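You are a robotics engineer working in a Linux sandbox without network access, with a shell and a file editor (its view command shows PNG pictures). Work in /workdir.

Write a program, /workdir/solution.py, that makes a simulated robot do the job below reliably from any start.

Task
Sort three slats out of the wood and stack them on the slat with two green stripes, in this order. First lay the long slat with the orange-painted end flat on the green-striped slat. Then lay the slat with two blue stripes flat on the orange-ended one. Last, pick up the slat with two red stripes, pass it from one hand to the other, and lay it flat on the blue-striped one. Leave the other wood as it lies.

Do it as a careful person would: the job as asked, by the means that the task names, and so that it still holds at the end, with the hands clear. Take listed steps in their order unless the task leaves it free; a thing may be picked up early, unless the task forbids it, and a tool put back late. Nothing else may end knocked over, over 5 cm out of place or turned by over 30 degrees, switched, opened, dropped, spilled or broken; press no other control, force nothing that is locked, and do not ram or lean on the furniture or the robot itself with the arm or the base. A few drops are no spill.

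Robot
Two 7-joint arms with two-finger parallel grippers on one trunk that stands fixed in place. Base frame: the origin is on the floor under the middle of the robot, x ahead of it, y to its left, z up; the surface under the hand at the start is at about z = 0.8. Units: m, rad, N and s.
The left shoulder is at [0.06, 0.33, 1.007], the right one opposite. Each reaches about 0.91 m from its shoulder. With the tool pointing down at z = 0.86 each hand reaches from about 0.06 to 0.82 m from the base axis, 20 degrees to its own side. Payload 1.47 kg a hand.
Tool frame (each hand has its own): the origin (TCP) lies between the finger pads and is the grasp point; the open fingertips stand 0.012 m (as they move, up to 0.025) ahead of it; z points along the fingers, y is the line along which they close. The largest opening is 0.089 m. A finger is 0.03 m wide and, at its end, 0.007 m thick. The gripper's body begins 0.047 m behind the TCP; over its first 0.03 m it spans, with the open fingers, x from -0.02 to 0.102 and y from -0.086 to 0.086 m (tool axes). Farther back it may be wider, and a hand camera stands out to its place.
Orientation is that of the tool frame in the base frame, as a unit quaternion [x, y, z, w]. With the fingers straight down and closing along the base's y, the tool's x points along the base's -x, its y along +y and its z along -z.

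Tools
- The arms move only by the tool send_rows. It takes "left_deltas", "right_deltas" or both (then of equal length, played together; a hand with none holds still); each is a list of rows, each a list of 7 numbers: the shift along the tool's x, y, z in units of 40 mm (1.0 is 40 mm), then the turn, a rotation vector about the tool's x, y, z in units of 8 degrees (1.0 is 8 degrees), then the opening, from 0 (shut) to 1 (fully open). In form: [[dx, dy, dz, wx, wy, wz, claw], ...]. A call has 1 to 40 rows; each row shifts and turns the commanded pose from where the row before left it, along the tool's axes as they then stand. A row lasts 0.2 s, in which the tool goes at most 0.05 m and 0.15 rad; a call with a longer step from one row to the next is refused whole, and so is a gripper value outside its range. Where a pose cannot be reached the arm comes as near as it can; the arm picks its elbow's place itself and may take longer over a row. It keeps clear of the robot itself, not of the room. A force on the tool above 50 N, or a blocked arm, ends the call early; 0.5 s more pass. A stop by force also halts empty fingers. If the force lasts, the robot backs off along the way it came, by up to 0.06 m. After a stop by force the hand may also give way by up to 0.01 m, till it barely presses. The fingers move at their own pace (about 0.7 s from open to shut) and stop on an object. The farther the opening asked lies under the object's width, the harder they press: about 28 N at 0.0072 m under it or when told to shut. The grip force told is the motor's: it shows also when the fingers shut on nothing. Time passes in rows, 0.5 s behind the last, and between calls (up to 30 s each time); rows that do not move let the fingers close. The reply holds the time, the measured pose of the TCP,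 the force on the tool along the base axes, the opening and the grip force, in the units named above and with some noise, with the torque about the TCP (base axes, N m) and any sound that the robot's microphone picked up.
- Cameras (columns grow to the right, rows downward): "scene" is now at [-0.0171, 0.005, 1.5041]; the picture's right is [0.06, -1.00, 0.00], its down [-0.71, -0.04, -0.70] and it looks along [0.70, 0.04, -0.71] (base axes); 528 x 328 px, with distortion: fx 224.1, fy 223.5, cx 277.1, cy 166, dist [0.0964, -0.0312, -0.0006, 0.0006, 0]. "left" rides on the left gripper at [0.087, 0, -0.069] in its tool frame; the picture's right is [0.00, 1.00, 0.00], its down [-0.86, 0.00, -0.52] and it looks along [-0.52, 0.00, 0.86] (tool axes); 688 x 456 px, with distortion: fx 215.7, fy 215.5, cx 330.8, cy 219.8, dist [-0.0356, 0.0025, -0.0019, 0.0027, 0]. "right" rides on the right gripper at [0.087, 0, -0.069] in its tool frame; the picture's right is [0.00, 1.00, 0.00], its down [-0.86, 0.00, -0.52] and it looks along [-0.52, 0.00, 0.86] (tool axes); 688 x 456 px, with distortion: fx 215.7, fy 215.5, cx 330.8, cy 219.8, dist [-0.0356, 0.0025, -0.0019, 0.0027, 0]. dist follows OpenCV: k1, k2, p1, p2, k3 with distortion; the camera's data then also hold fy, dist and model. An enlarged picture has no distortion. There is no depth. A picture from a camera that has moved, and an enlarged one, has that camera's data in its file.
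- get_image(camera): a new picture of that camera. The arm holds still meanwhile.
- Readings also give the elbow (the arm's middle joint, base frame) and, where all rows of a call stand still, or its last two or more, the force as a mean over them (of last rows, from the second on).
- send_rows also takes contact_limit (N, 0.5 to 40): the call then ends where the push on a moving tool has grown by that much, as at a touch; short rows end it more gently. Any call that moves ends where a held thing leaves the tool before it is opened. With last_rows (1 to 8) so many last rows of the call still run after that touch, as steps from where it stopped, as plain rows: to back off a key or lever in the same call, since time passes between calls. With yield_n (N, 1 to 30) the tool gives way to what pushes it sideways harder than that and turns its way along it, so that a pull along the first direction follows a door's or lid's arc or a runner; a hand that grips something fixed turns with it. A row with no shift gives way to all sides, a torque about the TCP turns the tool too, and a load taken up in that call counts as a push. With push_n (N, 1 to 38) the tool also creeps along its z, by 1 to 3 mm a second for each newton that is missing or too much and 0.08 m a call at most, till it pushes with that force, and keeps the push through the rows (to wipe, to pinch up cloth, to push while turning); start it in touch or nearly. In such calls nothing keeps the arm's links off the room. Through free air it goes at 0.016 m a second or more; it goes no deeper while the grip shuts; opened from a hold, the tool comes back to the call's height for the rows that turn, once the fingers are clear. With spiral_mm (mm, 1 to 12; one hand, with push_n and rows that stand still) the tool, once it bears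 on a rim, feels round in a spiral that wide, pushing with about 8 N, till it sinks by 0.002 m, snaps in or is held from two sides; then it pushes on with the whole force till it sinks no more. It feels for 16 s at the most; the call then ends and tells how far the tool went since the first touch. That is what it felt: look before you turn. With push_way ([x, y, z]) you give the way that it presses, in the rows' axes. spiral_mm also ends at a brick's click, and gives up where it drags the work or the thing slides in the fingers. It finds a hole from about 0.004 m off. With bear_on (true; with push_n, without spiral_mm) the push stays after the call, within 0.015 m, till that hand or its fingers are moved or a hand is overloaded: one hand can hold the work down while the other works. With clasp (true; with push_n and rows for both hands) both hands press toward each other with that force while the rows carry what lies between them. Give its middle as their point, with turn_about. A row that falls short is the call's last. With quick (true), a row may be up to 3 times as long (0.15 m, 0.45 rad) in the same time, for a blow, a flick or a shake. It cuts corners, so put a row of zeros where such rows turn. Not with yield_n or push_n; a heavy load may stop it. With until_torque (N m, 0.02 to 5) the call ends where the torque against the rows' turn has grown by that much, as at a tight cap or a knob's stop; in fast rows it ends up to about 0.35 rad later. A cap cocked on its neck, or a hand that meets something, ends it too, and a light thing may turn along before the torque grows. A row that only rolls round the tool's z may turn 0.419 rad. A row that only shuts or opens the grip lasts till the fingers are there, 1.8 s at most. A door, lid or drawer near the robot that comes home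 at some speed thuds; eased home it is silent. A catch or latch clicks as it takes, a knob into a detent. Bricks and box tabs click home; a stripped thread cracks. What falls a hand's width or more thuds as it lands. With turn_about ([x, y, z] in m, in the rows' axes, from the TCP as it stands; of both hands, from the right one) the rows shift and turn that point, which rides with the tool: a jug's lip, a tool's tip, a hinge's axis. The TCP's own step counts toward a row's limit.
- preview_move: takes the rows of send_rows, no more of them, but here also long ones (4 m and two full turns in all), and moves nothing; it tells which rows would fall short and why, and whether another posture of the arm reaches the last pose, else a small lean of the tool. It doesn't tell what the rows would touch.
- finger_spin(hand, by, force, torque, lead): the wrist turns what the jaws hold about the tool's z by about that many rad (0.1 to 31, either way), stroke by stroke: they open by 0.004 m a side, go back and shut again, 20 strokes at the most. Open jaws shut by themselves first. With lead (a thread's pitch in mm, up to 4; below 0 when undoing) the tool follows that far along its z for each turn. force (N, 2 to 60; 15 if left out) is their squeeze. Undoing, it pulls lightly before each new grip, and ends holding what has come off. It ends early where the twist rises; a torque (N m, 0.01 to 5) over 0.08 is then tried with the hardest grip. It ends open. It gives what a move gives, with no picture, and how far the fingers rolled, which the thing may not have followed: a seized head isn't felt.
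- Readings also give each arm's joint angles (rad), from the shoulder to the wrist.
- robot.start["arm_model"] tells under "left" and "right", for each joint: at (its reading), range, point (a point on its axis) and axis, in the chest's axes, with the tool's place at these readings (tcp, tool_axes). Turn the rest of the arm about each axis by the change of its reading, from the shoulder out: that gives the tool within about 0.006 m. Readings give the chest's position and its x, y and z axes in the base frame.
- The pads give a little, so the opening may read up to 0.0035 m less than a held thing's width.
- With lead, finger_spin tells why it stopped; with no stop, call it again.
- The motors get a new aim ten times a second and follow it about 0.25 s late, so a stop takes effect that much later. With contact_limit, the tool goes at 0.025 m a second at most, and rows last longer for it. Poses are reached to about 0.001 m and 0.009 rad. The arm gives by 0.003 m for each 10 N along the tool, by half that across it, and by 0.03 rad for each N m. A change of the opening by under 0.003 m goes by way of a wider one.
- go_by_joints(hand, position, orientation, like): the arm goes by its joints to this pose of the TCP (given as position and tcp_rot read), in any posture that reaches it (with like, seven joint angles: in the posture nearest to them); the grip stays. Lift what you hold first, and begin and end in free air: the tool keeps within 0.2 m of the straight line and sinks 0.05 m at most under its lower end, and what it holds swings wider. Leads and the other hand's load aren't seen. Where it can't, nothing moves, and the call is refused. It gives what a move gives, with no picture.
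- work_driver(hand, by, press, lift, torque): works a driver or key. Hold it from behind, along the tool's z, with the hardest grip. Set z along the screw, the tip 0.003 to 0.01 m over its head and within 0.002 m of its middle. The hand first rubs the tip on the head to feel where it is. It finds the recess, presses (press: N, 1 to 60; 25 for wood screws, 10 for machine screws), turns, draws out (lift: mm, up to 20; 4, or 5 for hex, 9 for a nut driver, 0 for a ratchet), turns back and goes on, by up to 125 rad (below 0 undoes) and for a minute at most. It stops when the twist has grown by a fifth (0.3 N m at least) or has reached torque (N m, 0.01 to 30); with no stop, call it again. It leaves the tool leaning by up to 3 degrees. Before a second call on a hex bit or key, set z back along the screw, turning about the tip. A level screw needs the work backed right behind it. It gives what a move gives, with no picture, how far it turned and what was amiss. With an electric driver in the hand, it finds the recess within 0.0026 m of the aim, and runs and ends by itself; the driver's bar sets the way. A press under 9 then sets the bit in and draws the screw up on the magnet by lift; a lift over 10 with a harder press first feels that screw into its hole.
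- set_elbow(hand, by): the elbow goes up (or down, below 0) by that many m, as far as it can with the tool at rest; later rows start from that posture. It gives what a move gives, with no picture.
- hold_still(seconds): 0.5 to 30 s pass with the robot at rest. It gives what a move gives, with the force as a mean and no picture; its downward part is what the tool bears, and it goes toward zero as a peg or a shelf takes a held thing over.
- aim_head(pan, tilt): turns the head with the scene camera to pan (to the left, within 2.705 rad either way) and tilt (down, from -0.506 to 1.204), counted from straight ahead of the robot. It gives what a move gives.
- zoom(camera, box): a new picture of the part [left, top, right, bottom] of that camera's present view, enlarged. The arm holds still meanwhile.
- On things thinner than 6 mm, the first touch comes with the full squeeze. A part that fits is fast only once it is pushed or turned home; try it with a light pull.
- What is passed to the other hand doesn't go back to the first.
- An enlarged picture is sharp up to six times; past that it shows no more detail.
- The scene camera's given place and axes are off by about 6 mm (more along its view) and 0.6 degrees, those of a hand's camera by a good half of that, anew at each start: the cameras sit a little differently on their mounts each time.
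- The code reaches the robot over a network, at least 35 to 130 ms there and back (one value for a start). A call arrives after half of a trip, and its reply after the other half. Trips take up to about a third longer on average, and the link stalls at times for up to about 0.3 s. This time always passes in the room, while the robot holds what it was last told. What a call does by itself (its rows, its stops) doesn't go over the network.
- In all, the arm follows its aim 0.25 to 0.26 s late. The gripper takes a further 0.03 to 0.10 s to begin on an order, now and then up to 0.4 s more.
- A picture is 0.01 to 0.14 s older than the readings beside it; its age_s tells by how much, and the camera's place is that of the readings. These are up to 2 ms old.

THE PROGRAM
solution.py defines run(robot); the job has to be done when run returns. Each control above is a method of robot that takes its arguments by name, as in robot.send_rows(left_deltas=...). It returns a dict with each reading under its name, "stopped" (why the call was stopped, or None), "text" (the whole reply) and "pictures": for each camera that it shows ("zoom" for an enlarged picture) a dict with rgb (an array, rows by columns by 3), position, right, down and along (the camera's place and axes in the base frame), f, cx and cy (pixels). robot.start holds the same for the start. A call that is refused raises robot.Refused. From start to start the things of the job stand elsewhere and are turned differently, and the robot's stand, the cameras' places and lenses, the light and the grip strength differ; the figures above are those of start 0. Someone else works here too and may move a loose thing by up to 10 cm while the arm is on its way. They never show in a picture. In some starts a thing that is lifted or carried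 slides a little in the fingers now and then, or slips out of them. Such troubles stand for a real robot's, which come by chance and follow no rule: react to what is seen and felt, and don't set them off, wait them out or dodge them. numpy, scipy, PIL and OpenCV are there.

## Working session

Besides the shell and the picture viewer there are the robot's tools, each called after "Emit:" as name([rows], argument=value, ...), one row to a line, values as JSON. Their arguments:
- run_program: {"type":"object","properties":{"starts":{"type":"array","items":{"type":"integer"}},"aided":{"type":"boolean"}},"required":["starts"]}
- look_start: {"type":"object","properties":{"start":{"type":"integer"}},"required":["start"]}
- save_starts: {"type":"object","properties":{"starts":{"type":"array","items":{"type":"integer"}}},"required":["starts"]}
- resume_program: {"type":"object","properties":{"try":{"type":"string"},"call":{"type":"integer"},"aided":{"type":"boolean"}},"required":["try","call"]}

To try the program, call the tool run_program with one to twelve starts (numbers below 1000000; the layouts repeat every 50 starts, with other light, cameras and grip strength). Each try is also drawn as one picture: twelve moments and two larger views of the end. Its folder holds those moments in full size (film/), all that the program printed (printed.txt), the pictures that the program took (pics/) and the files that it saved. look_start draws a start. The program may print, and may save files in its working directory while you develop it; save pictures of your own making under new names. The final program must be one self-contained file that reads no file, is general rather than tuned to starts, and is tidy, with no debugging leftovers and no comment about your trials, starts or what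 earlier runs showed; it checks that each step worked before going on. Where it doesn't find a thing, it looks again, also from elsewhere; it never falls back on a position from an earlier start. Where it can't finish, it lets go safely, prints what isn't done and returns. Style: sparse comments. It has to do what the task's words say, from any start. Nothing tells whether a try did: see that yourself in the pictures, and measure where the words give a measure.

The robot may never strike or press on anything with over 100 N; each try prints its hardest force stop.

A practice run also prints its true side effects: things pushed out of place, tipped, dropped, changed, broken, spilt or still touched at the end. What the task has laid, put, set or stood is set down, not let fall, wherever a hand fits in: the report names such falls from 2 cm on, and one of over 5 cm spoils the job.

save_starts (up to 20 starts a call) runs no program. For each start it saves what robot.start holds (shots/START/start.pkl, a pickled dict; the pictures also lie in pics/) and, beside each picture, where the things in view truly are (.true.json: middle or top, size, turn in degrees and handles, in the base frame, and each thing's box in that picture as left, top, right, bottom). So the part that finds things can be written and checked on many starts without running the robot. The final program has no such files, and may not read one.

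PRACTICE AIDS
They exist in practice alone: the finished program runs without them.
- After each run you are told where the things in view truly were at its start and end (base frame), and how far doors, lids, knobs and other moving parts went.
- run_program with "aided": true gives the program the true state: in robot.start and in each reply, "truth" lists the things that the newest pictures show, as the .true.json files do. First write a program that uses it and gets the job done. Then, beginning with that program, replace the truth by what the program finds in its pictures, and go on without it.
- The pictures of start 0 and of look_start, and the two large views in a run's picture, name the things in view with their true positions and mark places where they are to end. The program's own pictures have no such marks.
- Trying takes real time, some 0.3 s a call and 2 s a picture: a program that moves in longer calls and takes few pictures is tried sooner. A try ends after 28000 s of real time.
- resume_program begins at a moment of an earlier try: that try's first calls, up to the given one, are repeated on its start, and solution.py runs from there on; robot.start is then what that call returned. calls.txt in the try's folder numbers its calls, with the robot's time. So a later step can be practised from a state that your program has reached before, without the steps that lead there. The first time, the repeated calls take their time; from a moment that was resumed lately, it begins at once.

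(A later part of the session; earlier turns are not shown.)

```bash
cd /workdir && cat src/d_job.py
```

```text
# ---------------------------------------------------------------- job

ORDER = (GREEN, ORANGE, BLUE, RED)
BELOW = dict(zip(ORDER[1:], ORDER))
SEARCH_SPOTS = np.array([[x, y, TABLE + THICK] for x, y in
                         ((0.42, -0.1), (0.65, 0.4), (0.7, -0.38), (0.75, 0.0), (0.38, 0.4), (0.38, -0.55))])
GRIP_DEPTH = 0.0135
CARRY_HEIGHT = TABLE + 0.12  # of a carried slat's top face
PASS_OUTSET = 0.05           # each hand's distance from the slat's middle in the hand-over


def offsets(pose, other):
    """The other pose's middle in the axes of this one, and the angle between their lengths."""
    return level(pose.p, pose.yaw).R.T @ (other.p - pose.p), wrap(2 * (other.yaw - pose.yaw)) / 2


def steadied(pose):
    """A tilt as small as the error of measurement counts as none."""
    return level(pose.p, pose.yaw) if pose.tilt < 0.045 else pose


class Job:
    def __init__(self, robot):
        self.rig = Rig(robot)
        self.where = {}     # each slat's last known pose
        self.origin = {}    # where each was first lifted from
        self.nudge = dict.fromkeys(ORDER, 0.0)
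        self.laid = []
        self.giver, self.taker = self.rig.right, self.rig.left
        self.passed = False
        self.regrips = 0

    def do(self):
        unsure = list(ORDER)
        for _ in range(24):
            slat = ORDER[len(self.laid)]
            try:
                self.put_down_loads()
                if unsure:
                    self.survey(unsure)
                if slat is GREEN:
                    self.inspect(self.arm_for(GREEN), GREEN)
                    self.align_scene(GREEN)
                    self.laid.append(GREEN)
                elif self.lay(slat):
                    self.laid.append(slat)
                    print(f"The {slat.name} lies on the {BELOW[slat].name}.")
                if len(self.laid) == len(ORDER):
                    return
            except Setback as setback:
                print(f"Trying again: {setback}.")
                if isinstance(setback, Dropped):
                    self.where[setback.slat] = level(flat(setback.pose.p) + UP * (TABLE + 2 * THICK), setback.pose.yaw)
                unsure += [other for other in ORDER[len(self.laid):ORDER.index(slat) + 1] if other not in unsure]
        raise Failure("too many setbacks")

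    def finish(self):
        for step in (self.put_down_loads, self.rig.left.park, self.rig.right.park):
            for _ in range(2):
                try:
                    step()
                    break
                except Setback as setback:
                    print(f"While clearing the hands: {setback}.")

    # ------------------------------------------------------------ looking

    def survey(self, unsure):
        """Finds these slats, and strikes each from the list once it is found."""
        for arm in reversed(self.rig.arms):
            arm.park()
        doubtful = {}
        for view, aimed_at in self.survey_views(unsure):
            for slat in list(unsure):
                fits = view.find(slat)
                if slat is aimed_at is ORANGE and not any(fit.shows(slat) for fit in fits):
                    fits.append(view.track(slat, self.where[slat], 0.12, 0.12, turn=0.7, rise=0.03))
                for fit in fits:
                    if fit.shows(slat):
                        self.where[slat] = fit.pose
                        unsure.remove(slat)
                        break
                    if fit.marked and slat is not ORANGE:
                        doubtful.setdefault(slat, fit.pose)
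                if slat is aimed_at and slat in unsure and slat in doubtful:
                    self.where[slat] = doubtful[slat]
                    unsure.remove(slat)
            if not unsure:
                break
        self.rig.aim(0.0)
        for slat in list(unsure):
            if slat not in doubtful:
                raise Failure(f"the {slat.name} is nowhere to be seen")
            self.where[slat] = doubtful[slat]
            unsure.remove(slat)

    def survey_views(self, unsure):
        """Views where the slats were last, then of the whole table, then with the head turned, then by hand."""
        rig = self.rig
        rig.aim(0.0)
        for slat in [slat for slat in unsure if slat in self.where]:
            yield rig.scene(self.where[slat].p), slat
        for spot in SEARCH_SPOTS:
            yield rig.scene(spot), None
        for pan in (0.7, -0.7):
            rig.aim(pan)
            for radius in (0.45, 0.8):
                yield rig.scene(np.array([radius * np.cos(pan * 1.3), radius * np.sin(pan * 1.3), TABLE])), None
        for spot, yaw in product(SEARCH_SPOTS, (0.0, np.pi / 2)):
            arm = rig.left if spot[1] >= 0 else rig.right
            self.clear_for(arm)
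            arm.travel(arm.viewpoint(ORANGE, level(spot + UP * 0.05, yaw)))
            yield arm.look(), None

    def inspect(self, arm, slat):
        """Measures the slat with the hand camera, following it if it is not where it was."""
        self.clear_for(arm)
        for _ in range(3):
            guess = steadied(self.where[slat])
            arm.travel(arm.viewpoint(slat, guess))
            view = arm.look()
            fit = next((fit for fit in self.close_fits(view, slat, guess) if fit.shows(slat)), None)
            if fit is None:
                break
            self.where[slat] = steadied(fit.pose)
            shift, turn = offsets(guess, fit.pose)
            if np.linalg.norm(shift[:2]) < 0.045 and abs(turn) < 0.15:
                return view
        raise Setback(f"the {slat.name} is not where it was seen")

    @staticmethod
    def close_fits(view, slat, guess):
        yield view.track(slat, guess, 0.05, 0.05, turn=0.08, rise=0.035)
        yield from view.find(slat)
        guess = level(guess.p, guess.yaw)
        yield view.track(slat, guess, 0.05, 0.05, turn=0.16, rise=0.035, pitch=0.2)
        if slat is ORANGE:
            yield view.track(slat, guess, 0.12, 0.12, turn=0.6, rise=0.04)
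        yield view.track(slat, guess, 0.05, 0.05, turn=0.12, rise=0.035, rolls=span(0.75, 0.25))

    def confirm(self, arm, slat, keep_height=False):
        """A last look along the fingers; corrects small errors, and tells whether the slat is still there."""
        pose = self.where[slat]
        fit = arm.look().track(slat, pose, 0.0, 0.012, turn=0.03, rise=0.007, fixed="x")
        shift, turn = offsets(pose, fit.pose)
        if fit.sides < 0.55 or abs(shift[1]) > 0.012 or abs(turn) > 0.05:
            return False
        rise = 0.0 if keep_height else (fit.pose.p - pose.p) @ pose.R[:, 2]
        self.where[slat] = pose.local(y=shift[1], z=rise, turn=UP * turn)
        return True

    def align_scene(self, slat):
        """Takes out the head camera's error at the stack, by a slat whose place is known."""
        pose = self.where[slat]
        fit = self.rig.scene(pose.p).track(slat, pose, 0.04, 0.04, turn=0.03, fixed="zrp")
        if fit.sides >= 0.5 and fit.ends >= 1:
            self.rig.scene_shift = self.rig.scene_shift + pose.p - fit.pose.p

    def gauge(self, arm):
        """Updates how deep and at what angle the slat sits in the fingers."""
        grip = arm.grip
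        fit = arm.look().track(grip.slat, arm.load, 0.0, 0.004, rise=0.012, pitch=0.3, fixed="x")
        arm.check_load(None)
        if fit.sides >= 0.6:
            arm.grip = replace(grip.measured(arm.tool, fit.pose), outset=grip.outset)
        return fit.sides >= 0.6

    def gauge_outset(self, arm, view):
        slat = arm.grip.slat
        fit = view.track(slat, arm.load, 0.11, 0.012, turn=0.02, fixed="zrp")
        if fit.sides >= 0.5 and (fit.ends == 2 or fit.marked):
            outset = arm.grip.measured(arm.tool, fit.pose).outset
            if abs(outset - arm.grip.outset) > 0.008:
                arm.grip = replace(arm.grip, outset=outset)

    def recheck(self, slat, view):
        """Follows the top slat of the stack in a view of the head camera."""
        pose = level(self.where[slat].p, self.where[slat].yaw)
        for reach, turn in ((0.015, 0.03), (0.12, 0.6)):
            fit = view.track(slat, pose, reach, reach, turn=turn, fixed="zrp")
            shift, angle = offsets(pose, fit.pose)
            if fit.shows(slat):
                if np.linalg.norm(shift) > 0.007 or abs(angle) > 0.035:
                    self.where[slat] = fit.pose
                return True
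        return False

    # ------------------------------------------------------------ planning

    def arm_for(self, slat):
        if slat is RED:
            return self.taker if self.passed else self.giver
        pose = self.where[slat]
        return min(self.rig.arms, key=lambda arm: np.linalg.norm(pose.p - arm.shoulder))

    def clear_for(self, arm):
        for other in self.rig.arms:
            if other is not arm:
                other.park()

    def goal(self, slat):
        base = self.where[BELOW[slat]]
        return level(base.p + UP * THICK, base.yaw).local(x=self.nudge[slat])

    @staticmethod
    def oriented(arm, grip, pose, start=None):
        """(cost, pose): which way round the hand best brings its slat to this pose."""
        options = []
        for turned in (pose, pose.local(turn=UP * np.pi)):
            tool = grip.tool(turned)
            options.append((arm.effort(tool, start) + (0 if arm.reaches(tool, 0.02) else 10), turned))
        return min(options, key=lambda option: option[0])

    def waiting_place(self, slat):
        """Beside and above the stack, where the head camera sees both the stack and a held slat."""
        goal = self.goal(slat)
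        outward = goal.R[:, 1] * np.sign(goal.R[0, 1])
        return level(flat(goal.p + outward * max(0.11, 0.46 - goal.p[0])) + UP * CARRY_HEIGHT, goal.yaw)

    def to_be_passed(self, slat):
        return slat is RED and not self.passed

    def choose_grip(self, arm, slat, aside):
        pose, passing = self.where[slat], self.to_be_passed(slat)
        options = []
        for flip, extra, lean in product((0.0, np.pi), span(0.04, 0.01), span(0.2, 0.1)):
            outset = (PASS_OUTSET if passing else 0.0) + extra + aside
            grip = Grip(slat, flip, outset, lean, GRIP_DEPTH - 0.015 * abs(np.sin(lean)))
            tool = grip.tool(pose)
            if arm.reaches(tool, 0.025):
                cost = 10 * abs(extra) + 3 * abs(lean) + arm.effort(tool)
                if passing:
                    cost += arm.effort(grip.tool(self.passing_place(grip)), tool)
                else:
                    cost += self.oriented(arm, grip, self.goal(slat), tool)[0]
                options.append((cost, grip))
        return cheapest(options) if options else None

    def passing_place(self, grip):
        """The waiting place, with the giver's camera pointing away from the taker and within the taker's reach."""
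        place = self.waiting_place(grip.slat)
        if grip.tool(place).R[1, 0] * self.giver.sign < 0:
            place = place.local(turn=UP * np.pi)
        other = replace(grip, flip=np.pi - grip.flip, outset=2 * PASS_OUTSET - grip.outset, lean=0.0)
        tool = other.tool(place).shifted(UP * 0.05)
        return place.shifted(self.taker.pulled_in(tool).p - tool.p)

    def plan_slide(self, arm, slat, view):
        """The shortest slide over free table that leaves room for the fingers and brings the slat in reach."""
        pose = level(self.where[slat].p, self.where[slat].yaw)
        cell, nu, nv = 0.002, int(slat.length / 0.004) + 90, 130
        rims, unseen = view.clutter(slat, pose, cell, nu, nv)

        def area(image, length, width):
            return box_mean(image, length / cell, width / cell) * length * width * 1e4

        swept = (area(rims, slat.length + 0.004, slat.width + 0.004) + 0.003 * area(unseen, slat.length, slat.width)
                 + 0.03 * area(rims, slat.length + 0.04, slat.width + 0.02))
        grasp = 0.07 + (2 * PASS_OUTSET if self.to_be_passed(slat) else 0.0)
        crowded = area(rims, grasp, OPEN + 0.035) + 0.2 * area(rims, grasp, OPEN + 0.07)
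        grips = [Grip(slat, flip, PASS_OUTSET if self.to_be_passed(slat) else 0.0, 0.0, GRIP_DEPTH) for flip in (0.0, np.pi)]
        nearest = min(pose.p[0], self.where[GREEN].p[0])
        options = []
        for heading in np.radians(np.arange(0, 360, 10)):
            way, rubbed = np.array([np.cos(heading), np.sin(heading), 0.0]), 0.0
            for distance in np.arange(0, 0.141, 0.01):
                spot = nv + round(way[1] * distance / cell), nu + round(way[0] * distance / cell)
                shift = pose.R @ way * distance
                rubbed += swept[spot] if distance else 0.0
                if pose.p[0] + shift[0] >= nearest:
                    stretch = max(arm.stretch(grip.tool(pose.shifted(shift + UP * 0.03))) for grip in grips)
                    cost = rubbed + 2 * crowded[spot] + 300 * max(0.0, stretch - arm.REACH) + 15 * distance
                    options.append((cost + (1.0 if distance else 0.0), shift))
        return cheapest(options)

    # ------------------------------------------------------------ handling

    def lay(self, slat):
        arm = self.arm_for(slat)
        self.pick(arm, slat)
        if self.to_be_passed(slat):
            self.hand_over(slat)
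            arm = self.taker
        return self.place(arm, slat)

    def pick(self, arm, slat):
        blocked, slides = 0, 0
        for _ in range(9):
            view = self.inspect(arm, slat)
            pose = self.where[slat]
            grip = self.choose_grip(arm, slat, aside=(0.0, 0.0, -0.04, 0.04)[blocked % 4])
            on_table = pose.p[2] < TABLE + 1.6 * THICK and pose.tilt < 0.045
            if slides < 4 and (on_table or blocked % 2 or grip is None or abs(pose.R[2, 1]) > 0.25):
                shift = self.plan_slide(arm, slat, view)
                if shift.any():
                    slides += 1
                    self.slide(arm, slat, shift)
                    continue
            if grip is None:
                break
            outcome = self.grasp(arm, grip)
            blocked += outcome == "blocked"
            if outcome == "held" and self.lift(arm):
                return
        raise Setback(f"the {slat.name} could not be picked up")

    def slide(self, arm, slat, shift):
        """Drags the slat with both open fingertips on its top face."""
        pose = self.where[slat]
        options = []
        for side, lean, along in product((-1, 1), np.arange(0.25, 0.65, 0.05), span(0.1, 0.025)):
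            tips = Pose(pose.local(x=along, z=0.015 * np.sin(lean)).p, tool_axes(pose.yaw + side * np.pi / 2))
            tool = tips.local(turn=(0, lean, 0)).local(z=-tip_ahead(OPEN))
            if arm.reaches(tool, 0.04) and arm.reaches(tool.shifted(shift), 0.03):
                options.append((lean + 10 * abs(along) + arm.effort(tool), tool))
        if not options:
            raise Setback(f"the {slat.name} is out of the {arm.side} hand's reach")
        tool = cheapest(options)
        arm.travel(tool.shifted(UP * 0.06))
        fit = arm.look().track(slat, pose, 0.015, 0.012, turn=0.03, rise=0.007)
        if fit.sides < 0.4 or not (fit.marked or fit.ends) or np.linalg.norm(fit.pose.p - pose.p) > 0.016:
            return
        arm.settle(tool.shifted(UP * 0.016))
        if arm.feel(tool.shifted(-UP * 0.014)):
            press = dict(push_n=8, push_way=(arm.tool.R.T @ -UP).tolist())
            arm.send([[0, 0, 0, 0, 0, 0, arm.claw]] * 4, **press)
            arm.move(arm.tool.shifted(shift), step=0.008, **press)
            self.where[slat] = pose.shifted(shift)
        arm.move(arm.pulled_in(arm.tool.shifted(UP * 0.05)), step=0.02)

    def grasp(self, arm, grip):
        slat = grip.slat

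        def above(height):
            return grip.tool(self.where[slat].local(z=height))

        arm.travel(above(0.075))
        if not self.confirm(arm, slat):
            return "moved"
        # The shut fingertips feel for the top face, since the grip is only as deep as the slat is thick.
        touch = GRIP_DEPTH + tip_ahead(0.0) - tip_ahead(slat.width)
        arm.claw = 0.0
        arm.move(above(touch + 0.025), step=0.008)
        arm.settle(above(touch + 0.011), step=0.008)
        touched = arm.feel(above(touch - 0.011))
        pose = self.where[slat]
        if touched:
            self.where[slat] = pose.local(z=(arm.tool.p - above(touch).p) @ pose.R[:, 2])
        arm.move(above(touch + 0.01), step=0.01)
        arm.set_claw(1.0)
        if not (touched and self.confirm(arm, slat, keep_height=True)):
            return "moved"
        arm.settle(above(touch + 0.002), step=0.01)
        arm.feel(above(0.0), limit=4.0, step=0.004)
        short = (arm.tool.p - above(0.0).p) @ pose.R[:, 2]
        if short < 0.004:
            if abs(short) > 0.0012:
                arm.feel(above(0.0), limit=4.0)
            arm.set_claw(0.0)
            if arm.pinches(slat):
                arm.grip = grip.measured(arm.tool, self.where[slat])
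                self.origin.setdefault(slat, self.where[slat])
                self.align_camera(arm)
                return "held"
            arm.set_claw(1.0)
        arm.move(arm.pulled_in(above(0.05)), step=0.02)
        return "blocked"

    @staticmethod
    def align_camera(arm):
        """Takes out the hand camera's error by the first slat that it holds, which is still lying."""
        if arm.camera_shift is None and arm.load.tilt < 0.03:
            fit = arm.look().track(arm.grip.slat, arm.load, 0.0, 0.008, rise=0.008, fixed="x")
            tips = arm.tool.local(z=tip_ahead(arm.grip.slat.width)).p
            spot = (arm.load.inverse() @ Pose(tips, np.eye(3))).p
            error = (fit.pose.inverse() @ Pose(tips, np.eye(3))).p - spot
            if fit.sides >= 0.7 and np.linalg.norm(error[1:]) < 0.011:
                arm.camera_shift = arm.tool.R.T @ arm.load.R @ (error * [0, 1, 1])

    def lift(self, arm):
        """Lifts the slat clear; lays it back and gives False if it has slid too far in the fingers."""
        grip, lying = arm.grip, arm.load
        arm.move(arm.tool.shifted(UP * 0.02), arm.pulled_in(arm.tool.shifted(UP * 0.05)), step=0.012)
        seen = self.gauge(arm)
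        if self.regrips < 3 and (not seen or arm.grip.depth < 0.007 or abs(arm.grip.lean - grip.lean) > 0.15):
            print(f"The {grip.slat.name} slid in the fingers; taking a new grip.")
            self.regrips += 1
            arm.move(arm.grip.tool(lying.shifted(UP * 0.02)), step=0.012)
            self.set_down(arm, lying)
            return False
        return True

    @staticmethod
    def carry(arm, pose):
        """Brings the held slat to this pose: first up and a little inward, away from the heap."""
        load, grip = arm.load, arm.grip
        height = max(pose.p[2], load.p[2], CARRY_HEIGHT)
        inward = unit(flat(arm.shoulder - load.p)) * (0.06 if np.linalg.norm(pose.p - load.p) > 0.25 else 0.0)
        way = [level(flat(load.p + inward) + UP * height, load.yaw), level(flat(pose.p) + UP * height, pose.yaw), pose]
        arm.move(*[arm.pulled_in(grip.tool(stop)) for stop in way], step=0.03)

    def hand_over(self, slat):
        giver, taker = self.giver, self.taker
        place = self.passing_place(giver.grip)
        self.carry(giver, place)
        self.gauge(giver)
        self.gauge_outset(giver, self.rig.scene(giver.load.p))
        for _ in range(3):
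            giver.move(giver.pulled_in(giver.grip.tool(self.passing_place(giver.grip))), step=0.015)
            grip = self.choose_taking_grip()
            taker.travel(grip.tool(giver.load).local(x=0.03).shifted(UP * 0.07))
            self.gauge(giver)
            taker.settle(grip.tool(giver.load.local(z=0.035)), grip.tool(giver.load.local(z=0.02)), step=0.015)
            taker.feel(grip.tool(giver.load), limit=3.0, step=0.004)
            if np.linalg.norm(taker.tool.p - grip.tool(giver.load).p) < 0.006:
                taker.set_claw(0.0)
                if taker.pinches(slat):
                    taker.grip = grip.measured(taker.tool, giver.load)
                    if self.gauge(taker) and taker.grip.depth > 0.008:
                        break
                taker.release()
            taker.move(taker.pulled_in(taker.tool.local(x=0.02).shifted(UP * 0.06)), step=0.015)
            self.gauge(giver)
        else:
            taker.park()
            raise Setback("the other hand got no hold of the slat")
        giver.release()
        self.passed = True
        print(f"The {slat.name} has passed from the {giver.side} hand to the {taker.side}.")
        giver.move(giver.tool.local(z=-0.035), giver.pulled_in(giver.tool.local(x=0.06, z=-0.08)), step=0.02)
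        giver.park()

    def choose_taking_grip(self):
        """The grip nearest the slat's middle that keeps the hands apart and reaches the stack."""
        given, load, taker = self.giver.grip, self.giver.load, self.taker
        options = []
        for gap, lean in product(2 * PASS_OUTSET + np.array([0.0, 0.02, 0.04]), (0.0, -0.1, -0.2)):
            spread = 0.25 * max(0.0, given.lean + lean)
            grip = Grip(given.slat, np.pi - given.flip, max(gap + spread - given.outset, 0.0), lean, THICK + 0.002)
            tool = grip.tool(load)
            options.append((10 * gap + 2 * abs(lean) + self.oriented(taker, grip, self.goal(given.slat), tool)[0], grip))
        options.sort(key=lambda option: option[0])
        for _, grip in options:
            rows = taker.rows([grip.tool(load.local(z=0.05)), grip.tool(load).local(x=-0.005)], 0.2)
            if "fall short" not in self.rig.call("preview_move", **{f"{taker.side}_deltas": rows[:40]})["text"]:
                return grip
        return options[-1][1]

    def place(self, arm, slat):
        base = BELOW[slat]
        for retreat in (0.0, 0.1):
            _, goal = self.oriented(arm, arm.grip, self.goal(slat))
            self.carry(arm, Pose(self.waiting_place(slat).p + retreat * np.array([1.0, arm.sign, 0.5]), goal.R))
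            self.gauge(arm)
            view = self.rig.scene((goal.p + arm.load.p) / 2)
            self.gauge_outset(arm, view)
            if self.recheck(base, view) and self.rests_on_base(base, slack=2.0):
                break
        else:
            self.laid.remove(base)
            raise Setback(f"the {base.name} has left its place")
        cost, goal = self.oriented(arm, arm.grip, self.goal(slat))
        if cost >= 10:
            raise Setback(f"the stack is out of the {arm.side} hand's reach with this grip")
        self.carry(arm, goal.shifted(UP * 0.035))
        self.gauge(arm)
        expected = self.set_down(arm, goal)
        self.inspect(arm, slat)
        seen = self.where[slat]
        shift, turn = offsets(expected, seen)
        if abs(shift[1]) < 0.008 and abs(shift[2]) < 0.007 and abs(turn) < 0.03 and seen.tilt < 0.045:
            self.where[slat] = level(expected.p, expected.yaw).local(x=shift[0])
        if self.rests_on_base(slat):
            self.align_scene(slat)
            return True
        print(f"The {slat.name} does not lie well; laying it again.")
        if seen.tilt >= 0.045:
            downhill = -seen.R[:, 0] * np.sign(seen.R[2, 0])
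            self.nudge[slat] = np.clip(self.nudge[slat] + 0.035 * np.sign(downhill @ self.where[base].R[:, 0]), -0.07, 0.07)
        return False

    def rests_on_base(self, slat, slack=1.0):
        if slat is GREEN:
            return True
        pose = self.where[slat]
        shift, turn = offsets(self.goal(slat), pose)
        return (np.abs(shift) < [0.025 * slack, 0.011 * slack, 0.01]).all() and abs(turn) < 0.08 * slack and pose.tilt < 0.045

    def set_down(self, arm, pose, leeway=0.012):
        """Lowers the slat till it bears, lets go and backs off; gives the pose in which it was let go."""
        grip = arm.grip
        arm.settle(grip.tool(pose.shifted(UP * leeway)), step=0.012)
        if not arm.feel(grip.tool(pose.shifted(-UP * (leeway + 0.003))), limit=5.0, step=0.002):
            raise Setback(f"nothing bears the {grip.slat.name}")
        self.where[grip.slat] = arm.load
        arm.release()
        arm.move(arm.tool.local(z=-0.025), arm.pulled_in(arm.tool.shifted(UP * 0.07)), step=0.02)
        return self.where[grip.slat]

    def put_down_loads(self):
        """Lays a slat that is still in a hand back where it came from, or else beside the stack."""
        if all(arm.grip for arm in self.rig.arms):
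            self.taker.release()
        for arm in self.rig.arms:
            if arm.grip:
                self.clear_for(arm)
                slat = arm.grip.slat
                cost, spot = self.oriented(arm, arm.grip, self.origin[slat])
                if cost >= 10:
                    spot = level(flat(self.waiting_place(slat).p) + UP * (TABLE + 2 * THICK), arm.load.yaw)
                    spot = arm.grip.slat_pose(arm.pulled_in(arm.grip.tool(spot.shifted(UP * 0.05)))).shifted(-UP * 0.05)
                self.carry(arm, spot.shifted(UP * 0.04))
                self.set_down(arm, spot, leeway=0.025)


def run(robot):
    job = Job(robot)
    try:
        job.do()
    except Failure as failure:
        print(f"Giving up: {failure}.")
    job.finish()
    for slat in ORDER[1:]:
        if slat not in job.laid:
            print(f"Not done: the {slat.name} is not on the {BELOW[slat].name}.")
```

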